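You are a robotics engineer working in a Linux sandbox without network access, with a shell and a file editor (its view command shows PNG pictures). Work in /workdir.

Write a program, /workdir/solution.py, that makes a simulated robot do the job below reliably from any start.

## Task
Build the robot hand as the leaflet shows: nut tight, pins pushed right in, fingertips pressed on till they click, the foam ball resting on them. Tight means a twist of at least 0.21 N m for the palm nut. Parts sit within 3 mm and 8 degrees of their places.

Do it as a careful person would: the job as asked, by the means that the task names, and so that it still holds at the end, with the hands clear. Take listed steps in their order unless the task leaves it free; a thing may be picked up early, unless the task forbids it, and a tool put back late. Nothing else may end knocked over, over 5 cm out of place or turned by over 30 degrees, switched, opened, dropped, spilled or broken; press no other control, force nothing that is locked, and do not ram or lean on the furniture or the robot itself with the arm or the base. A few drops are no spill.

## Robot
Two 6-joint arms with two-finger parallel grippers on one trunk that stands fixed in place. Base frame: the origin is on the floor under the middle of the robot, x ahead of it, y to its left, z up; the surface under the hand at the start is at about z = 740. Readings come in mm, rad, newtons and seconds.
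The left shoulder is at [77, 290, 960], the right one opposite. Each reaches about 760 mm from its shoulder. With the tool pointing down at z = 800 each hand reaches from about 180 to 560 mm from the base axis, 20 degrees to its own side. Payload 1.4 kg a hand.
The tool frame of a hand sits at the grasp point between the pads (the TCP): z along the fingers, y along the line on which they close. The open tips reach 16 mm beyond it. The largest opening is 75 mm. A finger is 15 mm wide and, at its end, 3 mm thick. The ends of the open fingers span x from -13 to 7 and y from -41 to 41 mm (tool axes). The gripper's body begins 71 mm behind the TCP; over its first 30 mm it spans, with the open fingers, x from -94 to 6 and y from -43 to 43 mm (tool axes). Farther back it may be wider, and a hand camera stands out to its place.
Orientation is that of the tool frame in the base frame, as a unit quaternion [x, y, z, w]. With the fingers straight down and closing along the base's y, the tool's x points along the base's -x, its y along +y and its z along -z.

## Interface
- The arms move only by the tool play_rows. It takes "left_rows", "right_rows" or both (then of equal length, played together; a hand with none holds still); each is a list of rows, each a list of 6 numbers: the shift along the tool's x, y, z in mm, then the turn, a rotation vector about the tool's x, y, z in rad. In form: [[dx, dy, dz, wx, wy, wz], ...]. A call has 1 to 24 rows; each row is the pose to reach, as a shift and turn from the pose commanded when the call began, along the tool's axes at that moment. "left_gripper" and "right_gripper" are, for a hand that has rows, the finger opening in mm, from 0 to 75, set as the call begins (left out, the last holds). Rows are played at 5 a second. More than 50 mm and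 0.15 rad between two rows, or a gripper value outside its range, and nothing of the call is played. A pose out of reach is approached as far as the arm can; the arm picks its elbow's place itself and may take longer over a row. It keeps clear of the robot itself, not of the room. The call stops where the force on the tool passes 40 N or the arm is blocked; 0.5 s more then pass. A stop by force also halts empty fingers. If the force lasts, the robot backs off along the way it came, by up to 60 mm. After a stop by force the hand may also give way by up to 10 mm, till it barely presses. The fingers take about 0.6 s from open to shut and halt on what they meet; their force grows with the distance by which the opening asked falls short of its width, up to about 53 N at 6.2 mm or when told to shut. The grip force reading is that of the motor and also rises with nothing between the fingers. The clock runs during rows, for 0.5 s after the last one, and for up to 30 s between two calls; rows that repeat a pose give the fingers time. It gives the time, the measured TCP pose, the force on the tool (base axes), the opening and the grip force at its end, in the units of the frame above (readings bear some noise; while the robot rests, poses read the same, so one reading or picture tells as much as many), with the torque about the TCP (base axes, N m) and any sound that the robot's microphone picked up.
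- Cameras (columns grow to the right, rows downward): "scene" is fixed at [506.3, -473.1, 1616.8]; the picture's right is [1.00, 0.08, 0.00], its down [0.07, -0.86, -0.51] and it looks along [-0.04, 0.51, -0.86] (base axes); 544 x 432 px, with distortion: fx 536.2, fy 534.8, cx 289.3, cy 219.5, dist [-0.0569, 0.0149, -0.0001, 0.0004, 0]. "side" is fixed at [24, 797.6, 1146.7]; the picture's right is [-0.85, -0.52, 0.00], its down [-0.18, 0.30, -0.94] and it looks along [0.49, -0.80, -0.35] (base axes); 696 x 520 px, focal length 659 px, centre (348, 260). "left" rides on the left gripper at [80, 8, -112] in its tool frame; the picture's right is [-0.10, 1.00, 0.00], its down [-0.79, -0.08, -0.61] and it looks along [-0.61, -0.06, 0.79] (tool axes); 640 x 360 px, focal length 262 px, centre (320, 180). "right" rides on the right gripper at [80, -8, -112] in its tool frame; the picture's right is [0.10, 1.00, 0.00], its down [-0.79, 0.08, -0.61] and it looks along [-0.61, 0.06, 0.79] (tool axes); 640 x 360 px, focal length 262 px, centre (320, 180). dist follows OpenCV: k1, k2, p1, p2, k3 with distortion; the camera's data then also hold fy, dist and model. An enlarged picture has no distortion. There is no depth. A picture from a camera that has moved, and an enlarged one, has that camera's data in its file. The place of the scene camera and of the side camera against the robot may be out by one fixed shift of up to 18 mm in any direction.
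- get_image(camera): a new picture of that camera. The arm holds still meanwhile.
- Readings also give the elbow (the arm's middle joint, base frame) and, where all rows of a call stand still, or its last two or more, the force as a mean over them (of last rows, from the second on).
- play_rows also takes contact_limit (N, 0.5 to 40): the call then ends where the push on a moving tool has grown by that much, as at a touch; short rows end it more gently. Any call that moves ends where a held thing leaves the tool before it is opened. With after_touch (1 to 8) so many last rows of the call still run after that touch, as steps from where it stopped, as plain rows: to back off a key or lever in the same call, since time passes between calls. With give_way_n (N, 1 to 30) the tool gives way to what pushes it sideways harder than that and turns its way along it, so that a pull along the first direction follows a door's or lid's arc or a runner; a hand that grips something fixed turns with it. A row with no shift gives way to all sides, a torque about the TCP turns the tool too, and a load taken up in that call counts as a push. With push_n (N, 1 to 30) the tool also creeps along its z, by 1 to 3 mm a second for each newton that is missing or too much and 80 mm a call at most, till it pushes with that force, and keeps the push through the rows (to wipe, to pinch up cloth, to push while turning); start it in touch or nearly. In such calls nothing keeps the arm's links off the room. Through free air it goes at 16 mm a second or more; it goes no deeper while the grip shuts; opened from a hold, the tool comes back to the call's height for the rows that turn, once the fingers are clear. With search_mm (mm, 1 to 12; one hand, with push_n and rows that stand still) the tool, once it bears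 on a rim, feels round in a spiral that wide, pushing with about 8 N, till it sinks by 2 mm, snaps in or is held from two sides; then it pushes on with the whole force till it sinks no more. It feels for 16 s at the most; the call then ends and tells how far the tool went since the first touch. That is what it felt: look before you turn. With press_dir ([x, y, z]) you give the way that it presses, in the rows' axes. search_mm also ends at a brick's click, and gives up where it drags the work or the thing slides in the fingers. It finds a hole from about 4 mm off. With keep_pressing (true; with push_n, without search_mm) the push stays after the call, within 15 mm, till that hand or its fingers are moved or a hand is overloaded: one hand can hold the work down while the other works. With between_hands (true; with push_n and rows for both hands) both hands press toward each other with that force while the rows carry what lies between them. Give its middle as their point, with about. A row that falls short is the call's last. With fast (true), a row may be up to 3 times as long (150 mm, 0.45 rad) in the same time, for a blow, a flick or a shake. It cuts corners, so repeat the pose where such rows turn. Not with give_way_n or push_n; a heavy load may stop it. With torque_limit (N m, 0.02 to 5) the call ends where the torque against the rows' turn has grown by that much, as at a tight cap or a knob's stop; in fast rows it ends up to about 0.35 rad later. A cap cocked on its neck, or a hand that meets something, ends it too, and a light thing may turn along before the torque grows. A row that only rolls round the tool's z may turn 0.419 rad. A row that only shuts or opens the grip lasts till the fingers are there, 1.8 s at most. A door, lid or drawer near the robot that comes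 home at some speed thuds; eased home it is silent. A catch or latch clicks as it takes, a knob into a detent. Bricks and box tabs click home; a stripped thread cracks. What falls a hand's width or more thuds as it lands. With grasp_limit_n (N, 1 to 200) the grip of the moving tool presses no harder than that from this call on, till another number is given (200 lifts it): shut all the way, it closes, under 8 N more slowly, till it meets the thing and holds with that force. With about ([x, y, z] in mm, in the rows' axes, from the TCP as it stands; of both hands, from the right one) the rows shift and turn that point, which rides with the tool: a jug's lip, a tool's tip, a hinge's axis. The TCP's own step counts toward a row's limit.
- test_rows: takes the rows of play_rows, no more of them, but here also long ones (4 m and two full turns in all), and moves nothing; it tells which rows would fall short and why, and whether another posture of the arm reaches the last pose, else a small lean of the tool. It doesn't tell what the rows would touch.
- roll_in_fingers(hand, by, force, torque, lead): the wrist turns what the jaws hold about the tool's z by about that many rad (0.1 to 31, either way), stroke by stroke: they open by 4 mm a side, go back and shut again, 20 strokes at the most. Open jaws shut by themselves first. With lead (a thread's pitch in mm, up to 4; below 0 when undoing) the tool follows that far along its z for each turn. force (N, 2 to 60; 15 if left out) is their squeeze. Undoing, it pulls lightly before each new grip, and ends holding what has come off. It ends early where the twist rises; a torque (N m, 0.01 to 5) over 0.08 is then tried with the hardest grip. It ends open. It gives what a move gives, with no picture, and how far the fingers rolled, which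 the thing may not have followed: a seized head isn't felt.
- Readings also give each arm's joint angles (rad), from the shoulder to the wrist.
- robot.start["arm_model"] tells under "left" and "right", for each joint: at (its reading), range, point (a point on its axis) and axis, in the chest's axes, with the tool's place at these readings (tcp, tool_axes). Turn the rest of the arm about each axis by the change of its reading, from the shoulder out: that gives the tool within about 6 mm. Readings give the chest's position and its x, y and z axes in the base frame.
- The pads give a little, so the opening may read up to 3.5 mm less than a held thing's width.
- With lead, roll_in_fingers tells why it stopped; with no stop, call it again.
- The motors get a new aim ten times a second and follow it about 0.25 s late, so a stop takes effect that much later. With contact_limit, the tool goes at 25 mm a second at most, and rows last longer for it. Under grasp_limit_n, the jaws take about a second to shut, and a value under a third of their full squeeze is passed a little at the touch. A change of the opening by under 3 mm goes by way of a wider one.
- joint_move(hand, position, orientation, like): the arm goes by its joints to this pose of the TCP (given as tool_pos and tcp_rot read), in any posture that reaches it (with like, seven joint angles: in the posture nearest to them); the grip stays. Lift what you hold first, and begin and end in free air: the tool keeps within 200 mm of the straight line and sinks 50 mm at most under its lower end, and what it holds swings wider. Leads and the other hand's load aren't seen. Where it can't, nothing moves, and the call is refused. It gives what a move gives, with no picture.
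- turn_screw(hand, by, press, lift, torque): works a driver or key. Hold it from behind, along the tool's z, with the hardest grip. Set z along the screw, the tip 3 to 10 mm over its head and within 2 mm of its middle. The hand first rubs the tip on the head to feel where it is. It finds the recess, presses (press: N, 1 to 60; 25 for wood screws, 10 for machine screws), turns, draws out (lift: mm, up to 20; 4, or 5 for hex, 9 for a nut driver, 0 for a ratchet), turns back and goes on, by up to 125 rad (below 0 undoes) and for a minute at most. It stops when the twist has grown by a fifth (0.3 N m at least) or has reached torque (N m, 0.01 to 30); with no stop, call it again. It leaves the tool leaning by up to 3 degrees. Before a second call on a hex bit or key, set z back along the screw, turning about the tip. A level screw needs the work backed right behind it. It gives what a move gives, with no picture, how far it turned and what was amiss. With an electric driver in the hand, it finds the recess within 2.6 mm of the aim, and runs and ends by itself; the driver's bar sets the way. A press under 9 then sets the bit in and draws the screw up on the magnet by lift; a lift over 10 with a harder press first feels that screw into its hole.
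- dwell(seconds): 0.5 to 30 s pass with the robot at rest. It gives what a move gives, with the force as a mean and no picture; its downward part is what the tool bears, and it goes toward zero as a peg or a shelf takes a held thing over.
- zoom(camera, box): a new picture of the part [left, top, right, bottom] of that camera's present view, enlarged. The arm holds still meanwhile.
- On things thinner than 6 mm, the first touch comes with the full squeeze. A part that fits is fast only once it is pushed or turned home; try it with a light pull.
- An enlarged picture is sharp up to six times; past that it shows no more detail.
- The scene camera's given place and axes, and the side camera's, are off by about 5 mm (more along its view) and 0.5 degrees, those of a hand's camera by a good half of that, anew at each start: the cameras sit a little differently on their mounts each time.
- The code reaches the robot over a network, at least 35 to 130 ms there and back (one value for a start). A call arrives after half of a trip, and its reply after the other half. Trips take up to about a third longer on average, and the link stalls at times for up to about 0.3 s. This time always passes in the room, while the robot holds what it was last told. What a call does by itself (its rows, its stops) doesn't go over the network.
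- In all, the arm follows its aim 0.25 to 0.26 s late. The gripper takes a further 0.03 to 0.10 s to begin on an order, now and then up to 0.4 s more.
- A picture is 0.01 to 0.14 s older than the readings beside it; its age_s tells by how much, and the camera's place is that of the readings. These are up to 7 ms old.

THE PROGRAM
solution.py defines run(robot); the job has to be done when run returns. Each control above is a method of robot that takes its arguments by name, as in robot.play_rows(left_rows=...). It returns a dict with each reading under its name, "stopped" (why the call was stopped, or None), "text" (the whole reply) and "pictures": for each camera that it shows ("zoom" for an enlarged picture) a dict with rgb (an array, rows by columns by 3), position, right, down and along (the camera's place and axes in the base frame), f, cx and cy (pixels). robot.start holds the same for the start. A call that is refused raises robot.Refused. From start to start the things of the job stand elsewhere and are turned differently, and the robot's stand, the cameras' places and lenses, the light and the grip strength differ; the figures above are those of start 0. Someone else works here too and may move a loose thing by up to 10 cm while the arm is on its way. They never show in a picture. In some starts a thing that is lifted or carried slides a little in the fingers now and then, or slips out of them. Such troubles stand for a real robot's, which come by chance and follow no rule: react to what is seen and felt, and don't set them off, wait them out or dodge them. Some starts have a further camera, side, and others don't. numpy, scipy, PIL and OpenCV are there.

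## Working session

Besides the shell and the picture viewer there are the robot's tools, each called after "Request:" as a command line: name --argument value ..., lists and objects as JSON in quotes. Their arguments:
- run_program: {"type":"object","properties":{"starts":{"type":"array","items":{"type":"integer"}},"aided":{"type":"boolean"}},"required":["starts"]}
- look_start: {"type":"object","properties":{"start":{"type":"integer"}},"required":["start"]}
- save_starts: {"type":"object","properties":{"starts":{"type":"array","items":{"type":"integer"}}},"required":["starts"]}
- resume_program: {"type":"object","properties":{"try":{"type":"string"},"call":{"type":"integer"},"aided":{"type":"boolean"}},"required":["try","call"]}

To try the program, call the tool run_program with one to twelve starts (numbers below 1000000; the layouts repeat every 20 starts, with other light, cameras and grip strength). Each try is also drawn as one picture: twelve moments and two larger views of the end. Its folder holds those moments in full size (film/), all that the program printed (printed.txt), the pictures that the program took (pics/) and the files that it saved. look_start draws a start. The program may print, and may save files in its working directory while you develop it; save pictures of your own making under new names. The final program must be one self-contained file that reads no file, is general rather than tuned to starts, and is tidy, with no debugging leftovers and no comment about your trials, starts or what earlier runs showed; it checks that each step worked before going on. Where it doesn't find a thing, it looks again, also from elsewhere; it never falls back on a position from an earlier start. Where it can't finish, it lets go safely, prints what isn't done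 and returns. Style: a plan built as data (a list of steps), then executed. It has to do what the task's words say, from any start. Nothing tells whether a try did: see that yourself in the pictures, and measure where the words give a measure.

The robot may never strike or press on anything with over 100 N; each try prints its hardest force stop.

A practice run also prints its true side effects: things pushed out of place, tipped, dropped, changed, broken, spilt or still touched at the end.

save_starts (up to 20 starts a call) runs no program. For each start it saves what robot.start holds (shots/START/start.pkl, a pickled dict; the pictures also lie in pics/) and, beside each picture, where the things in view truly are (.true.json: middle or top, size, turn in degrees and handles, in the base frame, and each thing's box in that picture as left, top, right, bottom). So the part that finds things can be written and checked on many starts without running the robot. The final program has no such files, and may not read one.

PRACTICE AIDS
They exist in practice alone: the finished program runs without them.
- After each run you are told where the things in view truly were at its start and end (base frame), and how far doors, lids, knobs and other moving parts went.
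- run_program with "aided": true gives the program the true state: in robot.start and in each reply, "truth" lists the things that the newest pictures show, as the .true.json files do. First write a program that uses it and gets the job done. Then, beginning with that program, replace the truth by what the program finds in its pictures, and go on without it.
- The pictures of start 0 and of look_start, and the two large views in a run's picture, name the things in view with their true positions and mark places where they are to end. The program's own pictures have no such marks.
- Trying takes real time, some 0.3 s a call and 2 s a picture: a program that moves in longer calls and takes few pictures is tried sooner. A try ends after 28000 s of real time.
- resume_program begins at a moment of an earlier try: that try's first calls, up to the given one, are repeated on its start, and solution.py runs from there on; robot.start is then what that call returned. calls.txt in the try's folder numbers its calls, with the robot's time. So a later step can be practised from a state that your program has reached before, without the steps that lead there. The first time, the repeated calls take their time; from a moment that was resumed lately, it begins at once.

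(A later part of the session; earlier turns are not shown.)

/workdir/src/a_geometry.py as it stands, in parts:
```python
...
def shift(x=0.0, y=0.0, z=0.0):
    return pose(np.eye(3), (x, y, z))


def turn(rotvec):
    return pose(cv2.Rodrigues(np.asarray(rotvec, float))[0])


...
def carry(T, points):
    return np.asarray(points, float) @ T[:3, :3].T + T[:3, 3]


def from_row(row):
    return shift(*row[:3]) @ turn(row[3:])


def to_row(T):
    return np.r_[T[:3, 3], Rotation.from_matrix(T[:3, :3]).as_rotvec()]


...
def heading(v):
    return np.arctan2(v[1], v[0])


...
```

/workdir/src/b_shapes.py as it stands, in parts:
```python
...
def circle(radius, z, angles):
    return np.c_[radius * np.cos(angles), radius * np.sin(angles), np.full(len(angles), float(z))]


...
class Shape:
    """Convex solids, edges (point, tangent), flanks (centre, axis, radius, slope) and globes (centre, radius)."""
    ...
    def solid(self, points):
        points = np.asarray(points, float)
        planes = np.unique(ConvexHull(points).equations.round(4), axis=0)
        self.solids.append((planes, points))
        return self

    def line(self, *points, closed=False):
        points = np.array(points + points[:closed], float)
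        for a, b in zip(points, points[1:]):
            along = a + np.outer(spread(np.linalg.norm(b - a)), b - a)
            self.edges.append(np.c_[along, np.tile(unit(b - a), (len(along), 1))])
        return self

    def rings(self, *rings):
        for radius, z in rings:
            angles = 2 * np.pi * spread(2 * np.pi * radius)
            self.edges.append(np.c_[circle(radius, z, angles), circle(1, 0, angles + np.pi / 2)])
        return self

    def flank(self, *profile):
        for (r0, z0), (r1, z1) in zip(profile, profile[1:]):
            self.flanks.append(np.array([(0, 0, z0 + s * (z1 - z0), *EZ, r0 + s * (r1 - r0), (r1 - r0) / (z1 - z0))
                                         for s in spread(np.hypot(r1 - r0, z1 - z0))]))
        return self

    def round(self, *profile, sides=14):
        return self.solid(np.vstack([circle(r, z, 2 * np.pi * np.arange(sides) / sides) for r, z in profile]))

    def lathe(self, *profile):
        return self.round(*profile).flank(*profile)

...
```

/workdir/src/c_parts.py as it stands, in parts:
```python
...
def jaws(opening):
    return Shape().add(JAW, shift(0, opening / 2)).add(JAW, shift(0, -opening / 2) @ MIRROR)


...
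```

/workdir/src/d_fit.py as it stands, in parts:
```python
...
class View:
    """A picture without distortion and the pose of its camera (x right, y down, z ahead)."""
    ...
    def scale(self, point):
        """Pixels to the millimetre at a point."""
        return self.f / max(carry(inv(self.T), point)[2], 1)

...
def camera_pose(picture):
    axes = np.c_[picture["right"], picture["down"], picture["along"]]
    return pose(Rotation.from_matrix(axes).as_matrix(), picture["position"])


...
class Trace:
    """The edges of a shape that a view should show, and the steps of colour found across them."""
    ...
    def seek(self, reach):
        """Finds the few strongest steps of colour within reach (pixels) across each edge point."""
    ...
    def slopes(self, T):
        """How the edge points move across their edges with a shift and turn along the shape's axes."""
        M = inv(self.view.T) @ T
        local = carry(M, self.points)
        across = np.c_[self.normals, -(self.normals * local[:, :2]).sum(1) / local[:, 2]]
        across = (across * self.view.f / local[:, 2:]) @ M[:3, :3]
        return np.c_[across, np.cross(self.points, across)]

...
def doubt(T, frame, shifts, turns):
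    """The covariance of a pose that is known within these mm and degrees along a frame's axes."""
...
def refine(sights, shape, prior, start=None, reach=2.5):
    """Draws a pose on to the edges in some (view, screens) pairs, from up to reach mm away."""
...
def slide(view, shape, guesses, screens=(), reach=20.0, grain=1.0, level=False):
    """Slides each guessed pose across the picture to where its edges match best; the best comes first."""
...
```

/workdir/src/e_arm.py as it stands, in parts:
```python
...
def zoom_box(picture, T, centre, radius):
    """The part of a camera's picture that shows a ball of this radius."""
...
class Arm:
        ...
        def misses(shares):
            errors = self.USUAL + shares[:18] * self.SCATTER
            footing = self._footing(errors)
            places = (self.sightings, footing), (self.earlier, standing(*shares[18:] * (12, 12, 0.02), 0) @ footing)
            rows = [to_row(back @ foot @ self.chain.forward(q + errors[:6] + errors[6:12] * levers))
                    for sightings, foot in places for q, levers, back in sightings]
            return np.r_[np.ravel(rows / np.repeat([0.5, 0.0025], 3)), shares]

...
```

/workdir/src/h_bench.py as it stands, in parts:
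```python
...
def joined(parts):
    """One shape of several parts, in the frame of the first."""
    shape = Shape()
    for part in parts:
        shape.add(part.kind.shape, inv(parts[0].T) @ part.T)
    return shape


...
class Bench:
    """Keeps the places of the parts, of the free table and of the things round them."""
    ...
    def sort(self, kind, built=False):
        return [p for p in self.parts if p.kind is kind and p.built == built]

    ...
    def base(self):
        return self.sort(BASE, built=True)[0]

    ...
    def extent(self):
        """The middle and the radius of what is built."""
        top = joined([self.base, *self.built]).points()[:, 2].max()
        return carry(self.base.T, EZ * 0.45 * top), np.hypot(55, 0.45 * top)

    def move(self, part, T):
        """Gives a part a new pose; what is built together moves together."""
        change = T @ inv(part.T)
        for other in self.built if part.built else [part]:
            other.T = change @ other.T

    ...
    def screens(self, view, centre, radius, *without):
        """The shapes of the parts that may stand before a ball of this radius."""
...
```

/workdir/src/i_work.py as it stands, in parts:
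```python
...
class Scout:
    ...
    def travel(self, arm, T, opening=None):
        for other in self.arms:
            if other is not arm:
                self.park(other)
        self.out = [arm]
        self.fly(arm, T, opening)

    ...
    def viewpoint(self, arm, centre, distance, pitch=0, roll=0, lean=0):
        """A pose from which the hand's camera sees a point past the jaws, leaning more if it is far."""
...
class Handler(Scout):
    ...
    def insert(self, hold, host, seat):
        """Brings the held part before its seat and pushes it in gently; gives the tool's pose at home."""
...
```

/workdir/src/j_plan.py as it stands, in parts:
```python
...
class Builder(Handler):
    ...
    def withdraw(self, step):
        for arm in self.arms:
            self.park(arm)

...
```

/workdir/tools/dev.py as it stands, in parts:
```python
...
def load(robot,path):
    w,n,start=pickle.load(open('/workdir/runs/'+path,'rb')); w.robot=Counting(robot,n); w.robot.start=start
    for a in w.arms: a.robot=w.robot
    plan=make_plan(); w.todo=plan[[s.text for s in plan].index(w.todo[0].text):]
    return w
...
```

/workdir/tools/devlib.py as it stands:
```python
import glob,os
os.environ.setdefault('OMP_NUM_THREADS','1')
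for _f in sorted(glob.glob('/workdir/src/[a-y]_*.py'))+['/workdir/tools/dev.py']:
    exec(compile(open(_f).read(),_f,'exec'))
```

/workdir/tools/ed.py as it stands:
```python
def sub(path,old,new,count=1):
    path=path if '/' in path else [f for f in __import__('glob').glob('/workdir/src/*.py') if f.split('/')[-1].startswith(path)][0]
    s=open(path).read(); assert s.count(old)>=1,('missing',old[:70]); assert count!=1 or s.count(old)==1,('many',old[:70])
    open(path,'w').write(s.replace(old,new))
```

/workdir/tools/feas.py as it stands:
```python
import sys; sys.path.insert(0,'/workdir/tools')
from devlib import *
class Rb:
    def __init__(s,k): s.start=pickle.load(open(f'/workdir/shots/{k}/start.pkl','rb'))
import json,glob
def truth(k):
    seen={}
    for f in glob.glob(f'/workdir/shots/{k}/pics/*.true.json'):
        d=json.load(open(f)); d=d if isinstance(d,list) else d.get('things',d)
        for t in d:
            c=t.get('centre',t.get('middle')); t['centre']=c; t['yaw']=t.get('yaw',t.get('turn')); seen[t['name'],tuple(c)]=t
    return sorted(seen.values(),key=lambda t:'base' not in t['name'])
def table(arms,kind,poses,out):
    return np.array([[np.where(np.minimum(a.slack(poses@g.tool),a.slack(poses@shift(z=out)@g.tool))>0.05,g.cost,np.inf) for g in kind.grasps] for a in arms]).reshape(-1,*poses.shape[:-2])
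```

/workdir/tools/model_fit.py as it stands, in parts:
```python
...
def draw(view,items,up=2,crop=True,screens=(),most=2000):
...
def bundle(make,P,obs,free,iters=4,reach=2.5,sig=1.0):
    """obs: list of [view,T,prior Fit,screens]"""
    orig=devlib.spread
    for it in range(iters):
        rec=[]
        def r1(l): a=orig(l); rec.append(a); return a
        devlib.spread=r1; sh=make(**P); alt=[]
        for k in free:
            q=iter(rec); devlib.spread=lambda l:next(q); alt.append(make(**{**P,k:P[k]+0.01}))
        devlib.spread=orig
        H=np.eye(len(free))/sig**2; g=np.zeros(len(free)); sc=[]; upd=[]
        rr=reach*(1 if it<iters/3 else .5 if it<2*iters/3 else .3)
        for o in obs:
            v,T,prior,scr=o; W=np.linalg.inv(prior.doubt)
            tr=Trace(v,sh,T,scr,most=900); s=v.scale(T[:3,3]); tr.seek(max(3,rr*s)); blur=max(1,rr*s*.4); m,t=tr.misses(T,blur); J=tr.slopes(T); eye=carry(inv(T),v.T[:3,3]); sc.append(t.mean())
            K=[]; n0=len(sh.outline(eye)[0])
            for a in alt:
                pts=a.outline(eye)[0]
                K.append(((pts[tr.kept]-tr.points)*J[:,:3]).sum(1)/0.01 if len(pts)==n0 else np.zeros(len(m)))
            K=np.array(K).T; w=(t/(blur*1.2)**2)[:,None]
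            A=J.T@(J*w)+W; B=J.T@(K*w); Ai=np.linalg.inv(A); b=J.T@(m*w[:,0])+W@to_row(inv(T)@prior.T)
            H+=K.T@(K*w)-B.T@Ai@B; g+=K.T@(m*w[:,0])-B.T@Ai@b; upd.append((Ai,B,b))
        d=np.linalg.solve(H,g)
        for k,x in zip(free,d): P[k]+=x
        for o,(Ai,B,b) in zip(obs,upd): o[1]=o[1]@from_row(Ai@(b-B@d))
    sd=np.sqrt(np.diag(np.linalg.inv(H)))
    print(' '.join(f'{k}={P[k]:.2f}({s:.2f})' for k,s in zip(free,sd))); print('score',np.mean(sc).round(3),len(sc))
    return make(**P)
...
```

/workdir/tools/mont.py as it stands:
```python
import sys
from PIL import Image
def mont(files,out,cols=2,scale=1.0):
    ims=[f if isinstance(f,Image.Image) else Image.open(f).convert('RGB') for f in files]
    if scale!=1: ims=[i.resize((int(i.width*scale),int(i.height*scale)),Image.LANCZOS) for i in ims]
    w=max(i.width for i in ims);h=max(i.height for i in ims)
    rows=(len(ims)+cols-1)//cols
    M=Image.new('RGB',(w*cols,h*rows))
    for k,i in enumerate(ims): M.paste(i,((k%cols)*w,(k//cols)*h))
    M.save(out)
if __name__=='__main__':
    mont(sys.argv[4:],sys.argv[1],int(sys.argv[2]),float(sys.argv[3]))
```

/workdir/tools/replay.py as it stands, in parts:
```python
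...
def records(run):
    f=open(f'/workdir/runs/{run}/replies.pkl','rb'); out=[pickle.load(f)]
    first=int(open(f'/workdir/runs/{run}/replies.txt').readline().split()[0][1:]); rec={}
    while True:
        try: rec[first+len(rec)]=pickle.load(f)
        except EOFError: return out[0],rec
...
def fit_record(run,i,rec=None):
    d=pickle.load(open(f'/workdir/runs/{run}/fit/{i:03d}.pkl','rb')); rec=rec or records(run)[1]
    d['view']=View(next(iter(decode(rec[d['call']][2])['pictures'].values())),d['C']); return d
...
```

```bash
cd /workdir && cat > tools/fit3.py <<'EOF'
from model_fit import *
from replay import records,fit_record,decode
def recs(runs,pred):
    obs=[]
    for run in runs:
        rec=records(run)[1]; seen={}
        for f in sorted(glob.glob(f'/workdir/runs/{run}/fit/*.pkl')):
            d=pickle.load(open(f,'rb'))
            if pred(d) and d['fit'].score>seen.get(d['call'],(0,))[0]: seen[d['call']]=(d['fit'].score,int(f[-7:-4]))
        for s,i in seen.values():
            d=fit_record(run,i,rec); b=Bench.__new__(Bench); b.parts=d['all']; p=d['parts'][0]; T=d['fit'].T
            scr=b.screens(d['view'],carry(T,p.kind.middle),p.kind.radius,*d['parts'])+[Shape().add(jaws(d['width']),d['tool'])]
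            obs.append([d['view'],T,Fit(T,doubt(T,shift(*carry(T,p.kind.middle)),(1.5,1.5,1.5),4)),scr])
    return obs
ims=[]
def show(obs,sh,n=2,up=6,step=2):
    obs=sorted(obs,key=lambda o:-o[0].scale(o[1][:3,3])); ims.extend(draw(o[0],[(sh,o[1])],up=up/o[0].scale(o[1][:3,3]),screens=o[3]) for o in obs[:step*n:step])
if __name__=='__main__':
    def pin(R,z0,z1,r,zc,rt,zt):
        ends=[circle(R,z,(30+60*np.arange(6))*DEG) for z in (z0,z1)]
        shape=Shape().solid(np.vstack(ends)).line(*ends[0],closed=True).line(*ends[1],closed=True)
        for a,b in zip(*ends): shape.line(a,b)
        return shape.lathe((rt,zt),(r,zc),(r,z0)).rings((r,zc),(rt,zt),(r,z0))
    obs=recs(['018_start0','019_start0'],lambda d:d['parts'][0].kind is PIN and d['fit'].score>.45 and d['fit'].count>100)
    P=dict(R=9.06,z0=.15,z1=15.82,r=2.9,zc=-26,rt=1.6,zt=-28)
    sh=pin(**P)
    for o in obs:
        for _ in range(2): o[1]=refine([(o[0],o[3])],sh,o[2],o[1]).T
    show(obs,bundle(pin,P,obs,['z1','r','zc','rt','zt'],12,1.2),12,up=9,step=3)
    mont(ims,'v/a.png',6)
EOF
python tools/fit3.py
```

```text
z1=15.70(0.02) r=2.94(0.01) zc=-25.89(0.03) rt=1.35(0.04) zt=-27.53(0.04)
score 0.62 35
```

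View /workdir/v/a.png

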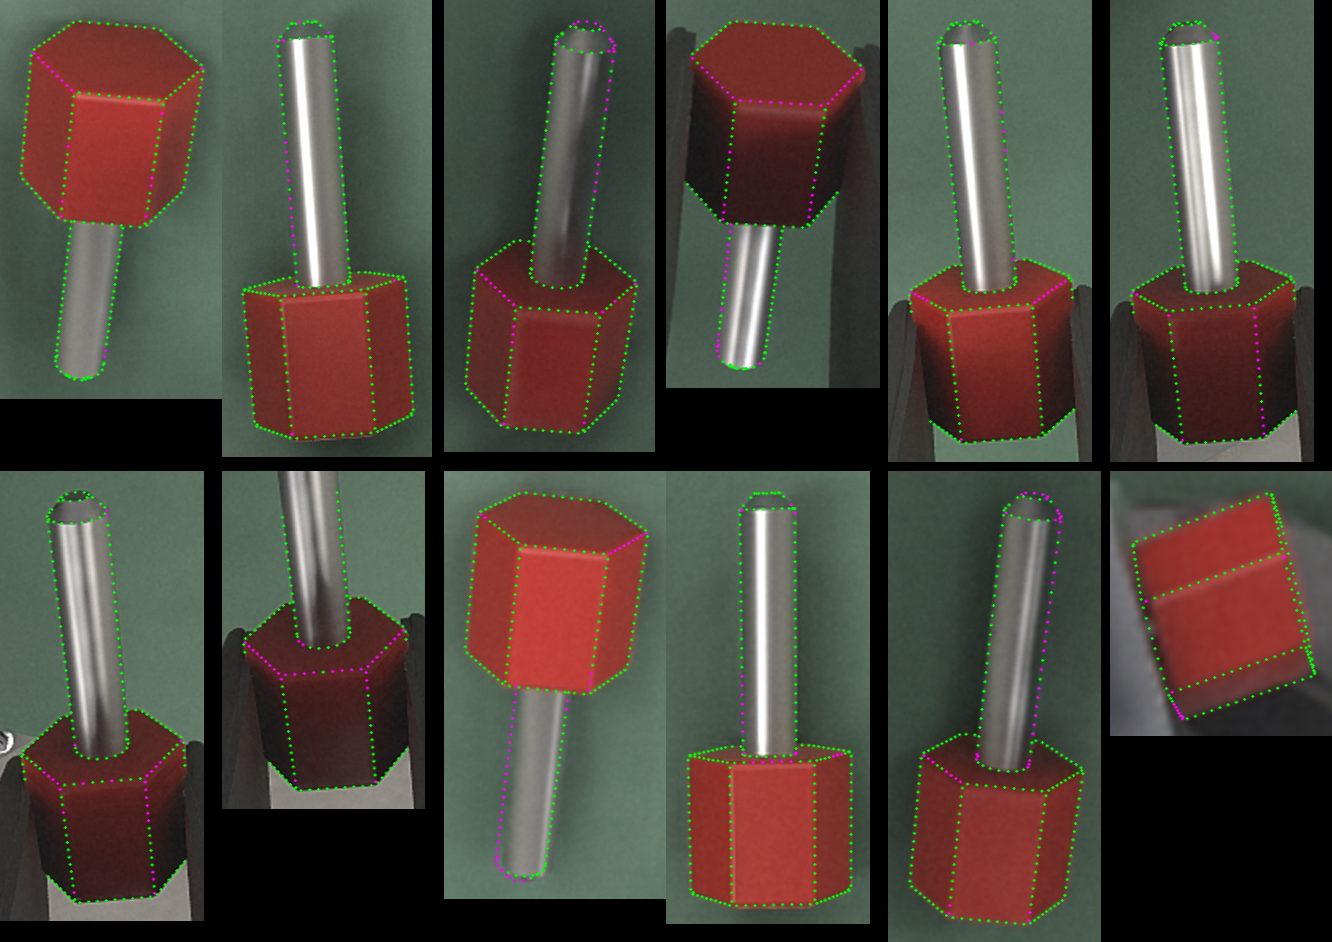

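```bash
cd /workdir && python - <<'EOF'
import sys; sys.path.insert(0,'tools')
from feas import *
for k in (0,3):
  for t in truth(k): print({a:b for a,b in t.items() if a not in('box',)})
EOF
```

```text
{'name': 'wrist base', 'centre': [560.0, 70.0, 787.0], 'size': [124.0, 124.0, 93.0], 'yaw': -113.0, 'tilt': 0, 'foot_top_z': [740.0, 833.0]}
{'name': 'palm plate', 'centre': [326.0, 248.0, 755.0], 'size': [131.0, 113.0, 31.0], 'yaw': 83.0, 'tilt': 0, 'foot_top_z': [740.0, 771.0]}
{'name': 'finger motor', 'centre': [504.0, 244.0, 764.0], 'size': [26.0, 26.0, 49.0], 'yaw': 129.0, 'tilt': 0, 'foot_top_z': [740.0, 789.0]}
{'name': 'robot finger', 'centre': [526.0, -141.0, 795.0], 'size': [62.0, 14.0, 95.0], 'yaw': 10.0, 'tilt': 2, 'foot_top_z': [747.0, 844.0]}
{'name': 'knuckle pin', 'centre': [338.0, 3.0, 748.0], 'size': [18.0, 16.0, 44.0], 'yaw': -55.0, 'tilt': 90, 'foot_top_z': [740.0, 756.0]}
{'name': 'finger motor', 'centre': [309.0, 103.0, 764.0], 'size': [26.0, 26.0, 49.0], 'yaw': -2.0, 'tilt': 0, 'foot_top_z': [740.0, 789.0]}
{'name': 'robot finger', 'centre': [536.0, -200.0, 795.0], 'size': [62.0, 14.0, 95.0], 'yaw': 10.0, 'tilt': 2, 'foot_top_z': [747.0, 844.0]}
{'name': 'knuckle pin', 'centre': [290.0, -61.0, 748.0], 'size': [18.0, 16.0, 44.0], 'yaw': -111.0, 'tilt': 90, 'foot_top_z': [740.0, 756.0]}
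{'name': 'finger motor', 'centre': [538.0, 376.0, 764.0], 'size': [26.0, 26.0, 49.0], 'yaw': -88.0, 'tilt': 0, 'foot_top_z': [740.0, 789.0]}
{'name': 'robot finger', 'centre': [546.0, -259.0, 795.0], 'size': [62.0, 14.0, 95.0], 'yaw': 10.0, 'tilt': 2, 'foot_top_z': [747.0, 844.0]}
{'name': 'knuckle pin', 'centre': [314.0, -139.0, 748.0], 'size': [18.0, 16.0, 44.0], 'yaw': -114.0, 'tilt': 90, 'foot_top_z': [740.0, 756.0]}
{'name': 'small foam ball', 'centre': [291.0, -276.0, 765.0], 'size': [50.0, 50.0, 50.0], 'yaw': -91.0, 'tilt': 0, 'foot_top_z': [740.0, 790.0]}
{'name': 'fingertip', 'centre': [536.0, -41.0, 750.0], 'size': [16.0, 16.0, 21.0], 'yaw': 130.0, 'tilt': 0, 'foot_top_z': [740.0, 761.0]}
{'name': 'fingertip', 'centre': [442.0, -119.0, 750.0], 'size': [16.0, 16.0, 21.0], 'yaw': 89.0, 'tilt': 0, 'foot_top_z': [740.0, 761.0]}
{'name': 'fingertip', 'centre': [328.0, -187.0, 750.0], 'size': [16.0, 16.0, 21.0], 'yaw': -76.0, 'tilt': 0, 'foot_top_z': [740.0, 761.0]}
{'name': 'palm nut', 'centre': [418.0, 434.0, 747.0], 'size': [28.0, 28.0, 14.0], 'yaw': 75.0, 'tilt': 0, 'foot_top_z': [740.0, 754.0]}
{'name': 'wrist base', 'centre': [521.0, 89.0, 787.0], 'size': [124.0, 124.0, 93.0], 'yaw': -135.0, 'tilt': 0, 'foot_top_z': [740.0, 833.0]}
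{'name': 'palm plate', 'centre': [330.0, 108.0, 755.0], 'size': [131.0, 113.0, 31.0], 'yaw': -100.0, 'tilt': 0, 'foot_top_z': [740.0, 771.0]}
{'name': 'finger motor', 'centre': [466.0, -68.0, 764.0], 'size': [26.0, 26.0, 49.0], 'yaw': -5.0, 'tilt': 0, 'foot_top_z': [740.0, 789.0]}
{'name': 'robot finger', 'centre': [606.0, -104.0, 795.0], 'size': [62.0, 14.0, 95.0], 'yaw': -14.0, 'tilt': 2, 'foot_top_z': [747.0, 844.0]}
{'name': 'knuckle pin', 'centre': [362.0, -85.0, 748.0], 'size': [18.0, 16.0, 44.0], 'yaw': -93.0, 'tilt': 90, 'foot_top_z': [740.0, 756.0]}
{'name': 'finger motor', 'centre': [576.0, 218.0, 764.0], 'size': [26.0, 26.0, 49.0], 'yaw': 110.0, 'tilt': 0, 'foot_top_z': [740.0, 789.0]}
{'name': 'robot finger', 'centre': [592.0, -163.0, 795.0], 'size': [62.0, 14.0, 95.0], 'yaw': -14.0, 'tilt': 2, 'foot_top_z': [747.0, 844.0]}
{'name': 'knuckle pin', 'centre': [285.0, -134.0, 748.0], 'size': [18.0, 16.0, 44.0], 'yaw': -107.0, 'tilt': 90, 'foot_top_z': [740.0, 756.0]}
{'name': 'finger motor', 'centre': [573.0, 313.0, 764.0], 'size': [26.0, 26.0, 49.0], 'yaw': -135.0, 'tilt': 0, 'foot_top_z': [740.0, 789.0]}
{'name': 'robot finger', 'centre': [578.0, -221.0, 795.0], 'size': [62.0, 14.0, 95.0], 'yaw': -14.0, 'tilt': 2, 'foot_top_z': [747.0, 844.0]}
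{'name': 'knuckle pin', 'centre': [314.0, -214.0, 748.0], 'size': [18.0, 16.0, 44.0], 'yaw': -92.0, 'tilt': 90, 'foot_top_z': [740.0, 756.0]}
{'name': 'small foam ball', 'centre': [476.0, -273.0, 765.0], 'size': [50.0, 50.0, 50.0], 'yaw': -4.0, 'tilt': 0, 'foot_top_z': [740.0, 790.0]}
{'name': 'fingertip', 'centre': [421.0, -68.0, 750.0], 'size': [16.0, 16.0, 21.0], 'yaw': -68.0, 'tilt': 0, 'foot_top_z': [740.0, 761.0]}
{'name': 'fingertip', 'centre': [407.0, 5.0, 750.0], 'size': [16.0, 16.0, 21.0], 'yaw': -103.0, 'tilt': 0, 'foot_top_z': [740.0, 761.0]}
{'name': 'fingertip', 'centre': [513.0, -93.0, 750.0], 'size': [16.0, 16.0, 21.0], 'yaw': -78.0, 'tilt': 0, 'foot_top_z': [740.0, 761.0]}
{'name': 'palm nut', 'centre': [471.0, 352.0, 747.0], 'size': [28.0, 28.0, 14.0], 'yaw': 123.0, 'tilt': 0, 'foot_top_z': [740.0, 754.0]}
```

```bash
cd /workdir && python - <<'EOF'
import sys; sys.path.insert(0,'tools')
from ed import sub
sub('c_','for z in (0.15, 15.82)]','for z in (0.1, 15.8)]')
sub('c_','shape.round((1.5, -28), (3, -26), (3, 0)).flank((2.8, -26), (2.8, 0)).rings((2.5, -26.1))','shape.lathe((1.4, -27.7), (2.95, -26), (2.95, 0.1)).rings((1.4, -27.7), (2.95, -26), (2.95, 0.1))')
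EOF
cat > tools/fit4.py <<'EOF'
from fit3 import *
def finger(w,tx,tz,ex,ez,ax,top,bx,bz,dx,dz,px,pr,pz,rx,rz,rr,tz2,tr,pc):
    outline=np.array([(tx,0),(tx,tz),(ex,ez),(ax,top),(bx,top),(bx,bz),(dx,dz),(-tx,tz2),(-tx,0)])
    faces=[np.insert(outline,1,y,axis=1) for y in(-w,w)]
    s=Shape().line(*faces[0],closed=True).line(*faces[1],closed=True)
    for a,b in zip(*faces): s.line(a,b)
    for link in([0,1,7,8],[1,2,6,7],[2,3,4,5,6]): s.solid(np.vstack([f[link] for f in faces]))
    s.add(Shape().lathe((pr,top),(pr,pc),(tr,pz)).rings((pr,top),(pr,pc),(tr,pz)),shift(px))
    return s.add(Shape().rings((rr,-w-.3),(rr,w+.3)),shift(rx,0,rz)@turn(EX*np.pi/2))
P=dict(w=7.03,tx=7,tz=25.4,ex=22.85,ez=54.5,ax=-21.5,top=84.75,bx=-37.5,bz=76.9,dx=6.4,dz=50.55,px=-29.25,pr=3,pz=94.05,rx=12.9,rz=52.7,rr=6.1,tz2=24.3,tr=2,pc=93.05)
obs=[]
for run in sys.argv[1:]:
    rec=records(run)[1]
    for f in sorted(glob.glob(f'/workdir/runs/{run}/fit/*.pkl')):
        d=pickle.load(open(f,'rb'))
        if d['parts'][0].kind is BASE and d['fit'].score>.55 and d['fit'].count>140:
            d=fit_record(run,int(f[-7:-4]),rec); b=Bench.__new__(Bench); b.parts=d['all']; b.move(b.base,d['fit'].T)
            for p in b.sort(FINGER,True):
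                home=min((b.base.T@DECK@r@SOCKET for r in ROUND),key=lambda T:gap(T,p.T)[0]); p.T=home
                scr=b.screens(d['view'],p.centre,FINGER.radius,p)+[Shape().add(jaws(d['width']),d['tool'])]
                prior=Fit(home,doubt(home,home@shift(z=14),(.4,.4,.3),(2,3,2)))
                ft=refine([(d['view'],scr)],FINGER.shape,prior,reach=4); ft=refine([(d['view'],scr)],FINGER.shape,prior,ft.T)
                print(f[-7:-4],round(ft.score,2),ft.count,rd(inv(home@shift(z=14))@ft.T@shift(z=14)))
                if ft.score>.45 and ft.count>100: obs.append([d['view'],ft.T,prior,scr])
show(obs,bundle(finger,P,obs,list(P),18,2.5),8,up=4,step=2)
print(np.array([rd(inv(o[2].T@shift(z=14))@o[1]@shift(z=14)) for o in obs]).mean(0))
mont(ims,'v/a.png',4)
EOF
python tools/fit4.py 018_start0 019_start0
```

```text
007 0.66 309 [ 0.  -0.1  1.7  0.8 -4.4  0.8]
007 0.0 0 [ 0.  0. -0. -0. -0.  0.]
007 0.79 66 [ 0.1 -1.   0.2 -2.4 -3.3  1.4]
020 0.75 309 [-0.  -0.3  0.9  0.9 -4.2  0. ]
020 0.0 0 [ 0.  0. -0. -0.  0. -0.]
020 0.0 0 [-0. -0. -0.  0.  0.  0.]
024 0.49 400 [-2.  -0.3 -0.6  1.  -1.1 -2.4]
024 0.68 398 [ 0.4 -1.   0.1 -0.1 -2.4 -0.7]
024 0.73 384 [ 0.9 -0.   0.8 -0.5 -5.7 -1. ]
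043 0.42 401 [-1.6 -0.1 -0.6  0.8 -0.4 -2.7]
043 0.62 395 [ 0.5 -0.5 -0.1 -0.2 -1.6 -0.6]
043 0.61 383 [ 0.4 -0.   0.5 -0.7 -5.5 -0.1]
066 0.0 0 [ 0.  0. -0.  0. -0.  0.]
066 0.81 58 [-0.2  0.1  0.2  0.5 -4.5  0.1]
066 0.7 334 [ 0.8  0.7  2.1  0.1 -4.6  1.2]
077 0.0 0 [-0.  0.  0. -0.  0. -0.]
077 0.0 0 [ 0. -0.  0.  0.  0.  0.]
077 0.77 317 [ 0.9  0.   0.8  0.3 -4.6  0.7]
088 0.0 0 [-0.  0.  0. -0.  0. -0.]
088 0.63 128 [ 0.1 -0.9  0.6 -0.1 -0.  -0.2]
088 0.68 343 [ 0.8  0.6  2.2 -0.  -4.6  0.8]
w=6.90(0.02) tx=7.08(0.09) tz=27.65(0.48) ex=21.55(0.18) ez=57.29(0.20) ax=-23.81(0.29) top=87.52(0.24) bx=-39.30(0.28) bz=79.45(0.27) dx=5.13(0.21) dz=53.13(0.21) px=-31.47(0.31) pr=2.91(0.03) pz=95.36(0.26) rx=11.89(0.18) rz=55.39(0.20) rr=6.14(0.05) tz2=26.11(0.25) tr=2.93(0.04) pc=95.36(0.26)
score 0.717 11
[ 0.1 -0.   0.  -0.1 -2.3 -0.3]
```

View /workdir/v/a.png

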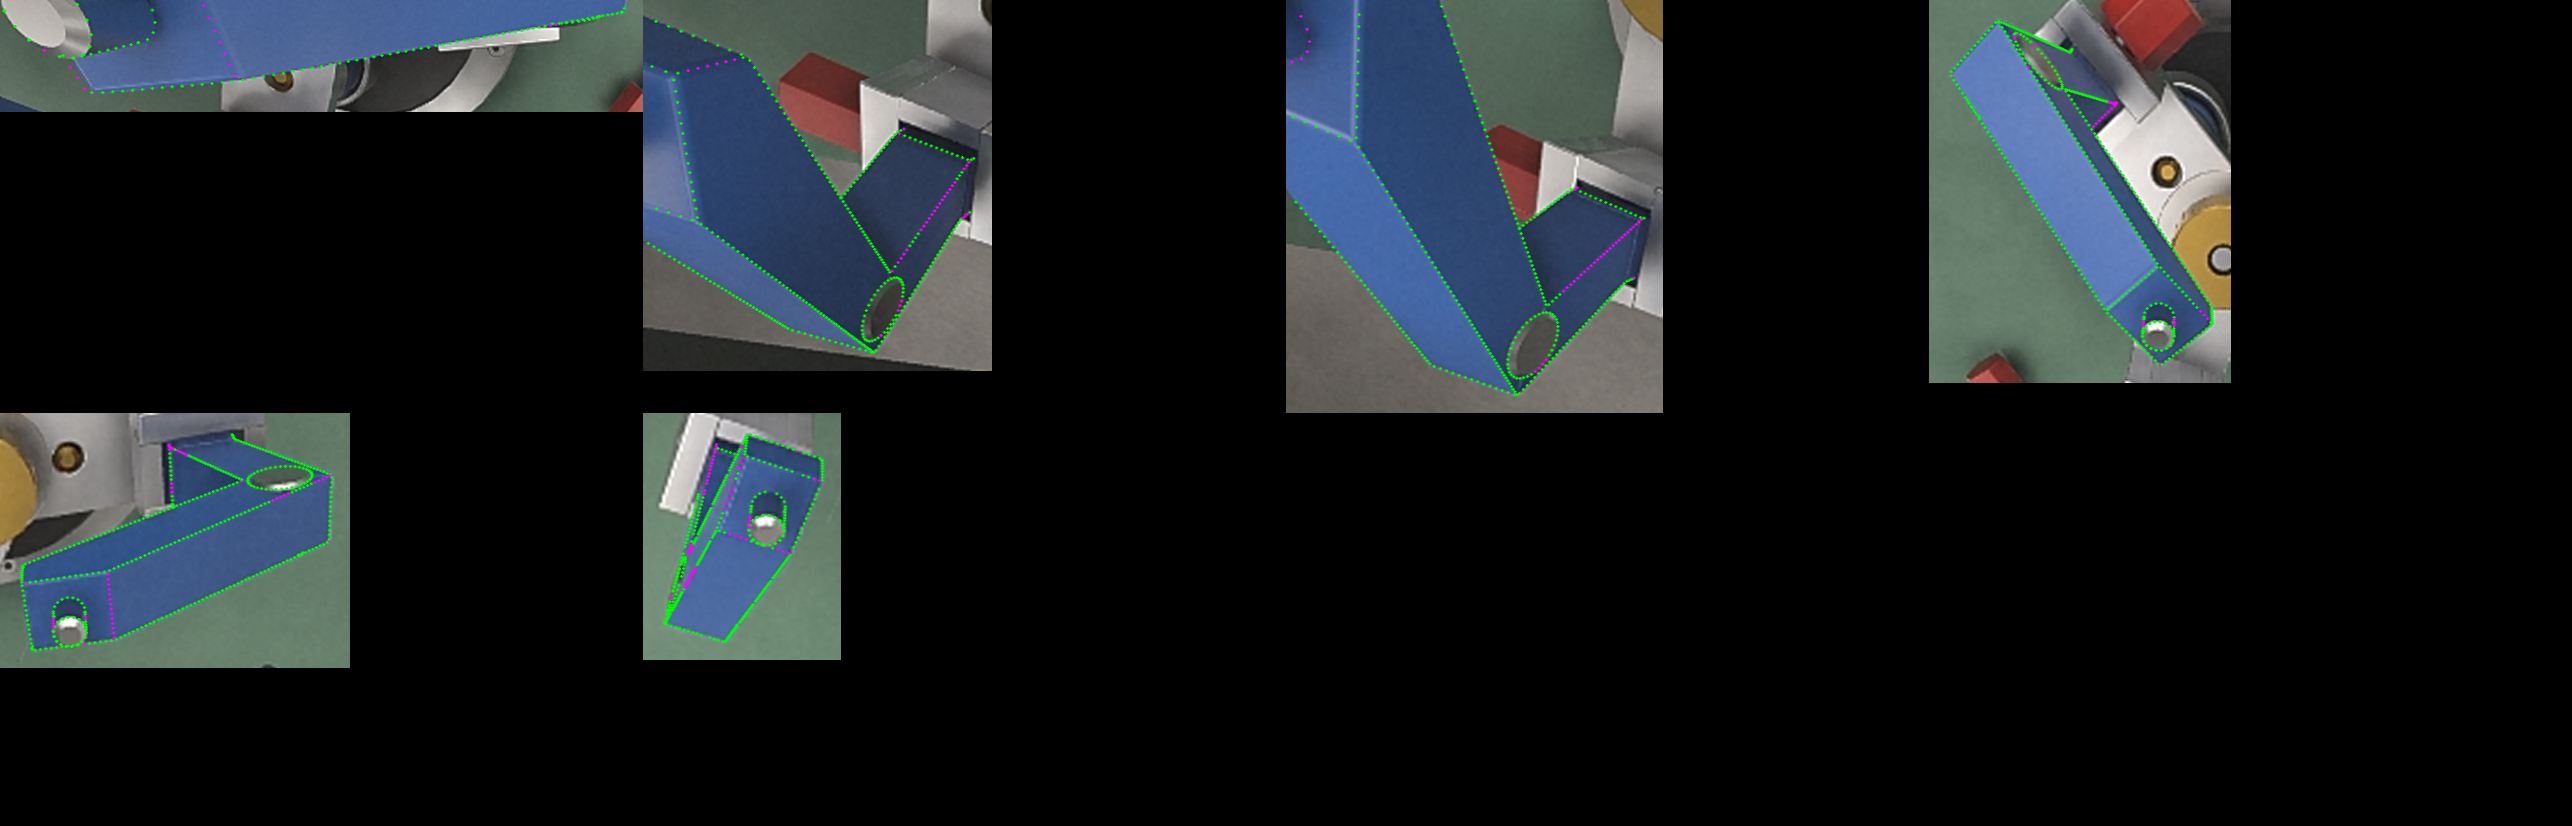

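```bash
cd /workdir && cat > solution.py <<'EOF'
import sys; sys.path.insert(0,'/workdir/tools')
from devlib import *
def run(robot):
    w=load(robot,'017_start0/state_471.pkl'); b=w.bench; out=[]
    for arm in sorted(w.arms,key=lambda a:a not in w.out):
        for look in LOOKS+((60,0,0),(50,40,40),(50,-40,-40)):
            c,r=b.extent(); T=w.viewpoint(arm,c+(0,0,25),240,*look)
            if T is None: continue
            with suppress(Setback):
                w.travel(arm,T,75); v=arm.look(c+(0,0,10),r+10); z=arm.look(b.base.T[:3,3]+(0,0,150),55)
                out.append((arm.side,arm.T,v,z))
    w.withdraw(None); c,r=b.extent(); far=[]
    for cam in('side','scene'):
        p=w.robot.start['pictures'][cam]
        for cc,rr in((c,r+10),(c+(0,0,50),65)): far.append(View(w.robot.zoom(camera=cam,box=zoom_box(p,camera_pose(p),cc,rr))['pictures']['zoom']))
    pickle.dump((b,out,far,w.robot.truth),open('views.pkl','wb'))
    for t in w.robot.truth:
        if 'robot finger' in t['name'] or 'plate' in t['name'] or 'base' in t['name']: print(t)
EOF
```

```text
(no output)
```

Request:
resume_program --try "017_start0" --call 471 --aided true

```text
start 0: the program ran to its end; ended at 840 s after 50 calls; force stops 0; side effects: none; picture: runs/020_start0/film.png
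truly, at the start (base frame, mm): wrist base middle [560.0, 70.0, 787.0], turned -113.0 degrees; palm plate middle [326.0, 248.0, 755.0], turned 83.0 degrees; finger motor middle [504.0, 244.0, 764.0], turned 129.0 degrees; robot finger middle [526.0, -141.0, 795.0], turned 10.0 degrees; knuckle pin middle [338.0, 3.0, 748.0], turned -55.0 degrees; finger motor middle [309.0, 103.0, 764.0], turned -2.0 degrees; robot finger middle [536.0, -200.0, 795.0], turned 10.0 degrees; knuckle pin middle [290.0, -61.0, 748.0], turned -111.0 degrees; finger motor middle [538.0, 376.0, 764.0], turned -88.0 degrees; robot finger middle [546.0, -259.0, 795.0], turned 10.0 degrees; knuckle pin middle [314.0, -139.0, 748.0], turned -114.0 degrees; small foam ball middle [291.0, -276.0, 765.0], turned -91.0 degrees; fingertip middle [536.0, -41.0, 750.0], turned 130.0 degrees; fingertip middle [442.0, -119.0, 750.0], turned 89.0 degrees; fingertip middle [328.0, -187.0, 750.0], turned -76.0 degrees; palm nut middle [418.0, 434.0, 747.0], turned 75.0 degrees
truly, at the end (base frame, mm): wrist base middle [328.0, -16.0, 787.0], turned -164.0 degrees; palm plate middle [317.0, -13.0, 827.0], turned 76.0 degrees; finger motor middle [334.0, -37.0, 794.0], turned 83.0 degrees; robot finger middle [357.0, 15.0, 867.0], turned 46.0 degrees; knuckle pin middle [394.0, -167.0, 748.0], turned -60.0 degrees; finger motor middle [344.0, 0.0, 794.0], turned -47.0 degrees; robot finger middle [339.0, -57.0, 867.0], turned -74.0 degrees; knuckle pin middle [416.0, 108.0, 748.0], turned -120.0 degrees; finger motor middle [305.0, -10.0, 794.0], turned -112.0 degrees; robot finger middle [286.0, -5.0, 867.0], turned 166.0 degrees; knuckle pin middle [314.0, -139.0, 748.0], turned -114.0 degrees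; small foam ball middle [291.0, -276.0, 765.0], turned -91.0 degrees; fingertip middle [536.0, -41.0, 750.0], turned 130.0 degrees; fingertip middle [442.0, -119.0, 750.0], turned 89.0 degrees; fingertip middle [328.0, -187.0, 750.0], turned -76.0 degrees; palm nut middle [328.0, -16.0, 827.0], turned -18.0 degrees
{'name': 'wrist base', 'centre': [328.0, -16.0, 787.0], 'size': [124.0, 124.0, 93.0], 'yaw': -164.0, 'tilt': 0, 'foot_top_z': [740.0, 833.0]}
{'name': 'palm plate', 'centre': [317.0, -13.0, 827.0], 'size': [131.0, 113.0, 31.0], 'yaw': 76.0, 'tilt': 0, 'foot_top_z': [812.0, 843.0]}
{'name': 'robot finger', 'centre': [357.0, 15.0, 867.0], 'size': [62.0, 14.0, 95.0], 'yaw': 46.0, 'tilt': 3, 'foot_top_z': [818.0, 916.0]}
{'name': 'robot finger', 'centre': [339.0, -57.0, 867.0], 'size': [62.0, 14.0, 95.0], 'yaw': -74.0, 'tilt': 1, 'foot_top_z': [819.0, 915.0]}
{'name': 'robot finger', 'centre': [286.0, -5.0, 867.0], 'size': [62.0, 14.0, 95.0], 'yaw': 166.0, 'tilt': 2, 'foot_top_z': [818.0, 916.0]}
```

```bash
cd /workdir && cat > tools/fit5.py <<'EOF'
from fit3 import *
src=open('/workdir/tools/fit4.py').read(); exec(src[src.index('def finger'):src.index('obs=[]')])
P.update(ex=21.7,ez=56.5,ax=-24,top=86.5,bx=-40,bz=78.5,dx=5.1,dz=52.3,px=-32,pz=95,pc=94.2,tr=2.2,rx=11.9,rz=54.5,tz=27,tz2=25.5)
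b,out,far,tru=pickle.load(open('runs/020_start0/views.pkl','rb'))
B0=b.base.T.copy(); body=joined(b.body); homes=[DECK@r@SOCKET for r in ROUND]
F=[h@shift(z=14)@turn(-EY*2*DEG)@shift(z=-14) for h in homes]
views=[]
for side,tool,v,z in out:
    scr=[Shape().add(jaws(75),tool)]+[Shape().add(finger(**P),B0@f,1.5) for f in F]
    pr=Fit(B0,doubt(B0,shift(*b.base.centre),5,2)); st=slide(v,body,[B0],scr,12,1.2,level=True)[0]
    f=refine([(v,scr)],body,pr,st,4); f=refine([(v,scr),(z,scr)],body,pr,f.T)
    if f.score>.45: views.append([v,z,f.T,scr[0]])
    print(side,round(f.score,2),f.count,rd(inv(B0)@f.T))
free=list(P); orig=devlib.spread; nP=len(free)
for it in range(15):
    rec=[]
    def r1(l): a=orig(l); rec.append(a); return a
    devlib.spread=r1; sh=finger(**P); alt=[]
    for k in free:
        q=iter(rec); devlib.spread=lambda l:next(q); alt.append(finger(**{**P,k:P[k]+0.01}))
    devlib.spread=orig
    N=nP+18+6*len(views); H=np.eye(N)*.3; g=np.zeros(N); rr=(3,1.5,.6)[it//5]; sc=[]
    for j,h in enumerate(homes):
        T0=h@shift(z=14)@turn(-EY*2*DEG)@shift(z=-14); W=np.linalg.inv(doubt(T0,h@shift(z=14),(.3,.2,.05),(1,1,1))); s=slice(nP+6*j,nP+6*j+6); H[s,s]+=W; g[s]+=W@to_row(inv(F[j])@T0)
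    for i,(v,z,B,jw) in enumerate(views):
        sv=slice(nP+18+6*i,nP+24+6*i)
        for vv in (v,z):
            s=vv.scale(carry(B,(0,0,110))); blur=max(1,rr*s*.4)
            for j in (-1,0,1,2):
                T=B if j<0 else B@F[j]; scr=[jw]+[Shape().add(sh,B@F[k]) for k in range(3) if k!=j]+([Shape().add(body,B)] if j>=0 else [])
                tr=Trace(vv,body if j<0 else sh,T,scr,most=600)
                if len(tr.points)<10: continue
                tr.seek(max(3,rr*s)); m,t=tr.misses(T,blur); J=np.zeros((len(m),N)); S=tr.slopes(T)
                if j<0: J[:,sv]=S
                else:
                    sc.append(t.mean()); J[:,nP+6*j:nP+6*j+6]=S; a=S[:,:3]@F[j][:3,:3].T; J[:,sv]=np.c_[a,np.cross(carry(F[j],tr.points),a)]
                    eye=carry(inv(T),vv.T[:3,3]); n0=len(sh.outline(eye)[0])
                    for k,al in enumerate(alt):
                        pts=al.outline(eye)[0]
                        if len(pts)==n0: J[:,k]=((pts[tr.kept]-tr.points)*S[:,:3]).sum(1)/.01
                w=t/(blur*2)**2; H+=J.T@(J*w[:,None]); g+=J.T@(m*w)
    d=np.linalg.solve(H,g)
    for k,x in zip(free,d): P[k]+=x
    F=[F[j]@from_row(d[nP+6*j:nP+6*j+6]) for j in range(3)]
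    for i,v in enumerate(views): v[2]=v[2]@from_row(d[nP+18+6*i:nP+24+6*i])
print(' '.join(f'{k}={P[k]:.2f}' for k in free),np.mean(sc))
for h,f in zip(homes,F): print(heading((B0@h)[:3,0])/DEG,rd(inv(h@shift(z=14))@f@shift(z=14)),np.linalg.norm(carry(f,(P['px'],0,P['top']))[:2]),carry(f,(P['px'],0,P['top'])))
ims=[draw(z,[(sh,B@f) for f in F],up=1.5,crop=False,screens=[Shape().add(body,B)]) for v,z,B,_ in views[::5][:2]]+[Image.fromarray(v.rgb) for v in far[:2]]
mont(ims,'v/a.png',2)
EOF
python tools/fit5.py
```

```text
right 0.61 325 [ 0.8 -0.1  0.  -0.1 -0.4  0.1]
right 0.63 331 [ 1.1 -0.  -0.4 -0.4 -0.2 -0.2]
right 0.59 453 [ 0.9  0.1 -0.4 -0.1 -0.2 -0.1]
right 0.59 477 [ 1.1  0.  -1.4 -0.3 -0.1  0.2]
right 0.59 351 [ 1.3  0.7 -0.9 -0.4 -0.3  0. ]
right 0.6 364 [ 2.   0.8 -0.3 -0.1 -0.3 -0.2]
right 0.64 417 [ 0.1  1.4 -0.2 -0.2 -0.1  0.1]
left 0.62 312 [-0.  -0.3 -1.  -0.4 -0.1  0.3]
left 0.7 368 [ 1.4  0.1 -0.6 -0.3 -0.3 -0.1]
left 0.67 421 [ 2.   2.1 -0.3 -0.  -0.5 -0.1]
left 0.66 488 [ 2.2  1.1 -1.  -0.2 -0.6  0.4]
left 0.67 311 [ 1.8 -0.6 -0.8 -0.2 -0.6 -0.1]
left 0.65 373 [ 1.3  0.2 -1.  -0.3 -0.5 -0. ]
left 0.7 557 [ 2.5  1.5 -0.9 -0.3 -0.6  0.2]
w=6.96 tx=7.04 tz=26.51 ex=22.32 ez=56.23 ax=-22.94 top=86.89 bx=-38.68 bz=79.34 dx=5.70 dz=52.59 px=-30.67 pr=2.92 pz=95.11 rx=12.70 rz=54.79 rr=6.11 tz2=26.11 tr=3.00 pc=95.08 0.7075701147961782
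-73.37303627034716 [-0.2 -0.5 -0.2  0.2 -1.9 -0.3] 19.778200132457318 [ 19.8  -0.6 164.9]
46.62734298313061 [-0.3 -0.   0.   0.1 -3.5 -0.1] 17.594619565716286 [ -8.8  15.3 164.1]
166.62634982236284 [ 0.5 -0.1  0.1 -0.2 -3.7 -0.1] 18.19685002405191 [ -8.9 -15.9 164.1]
```

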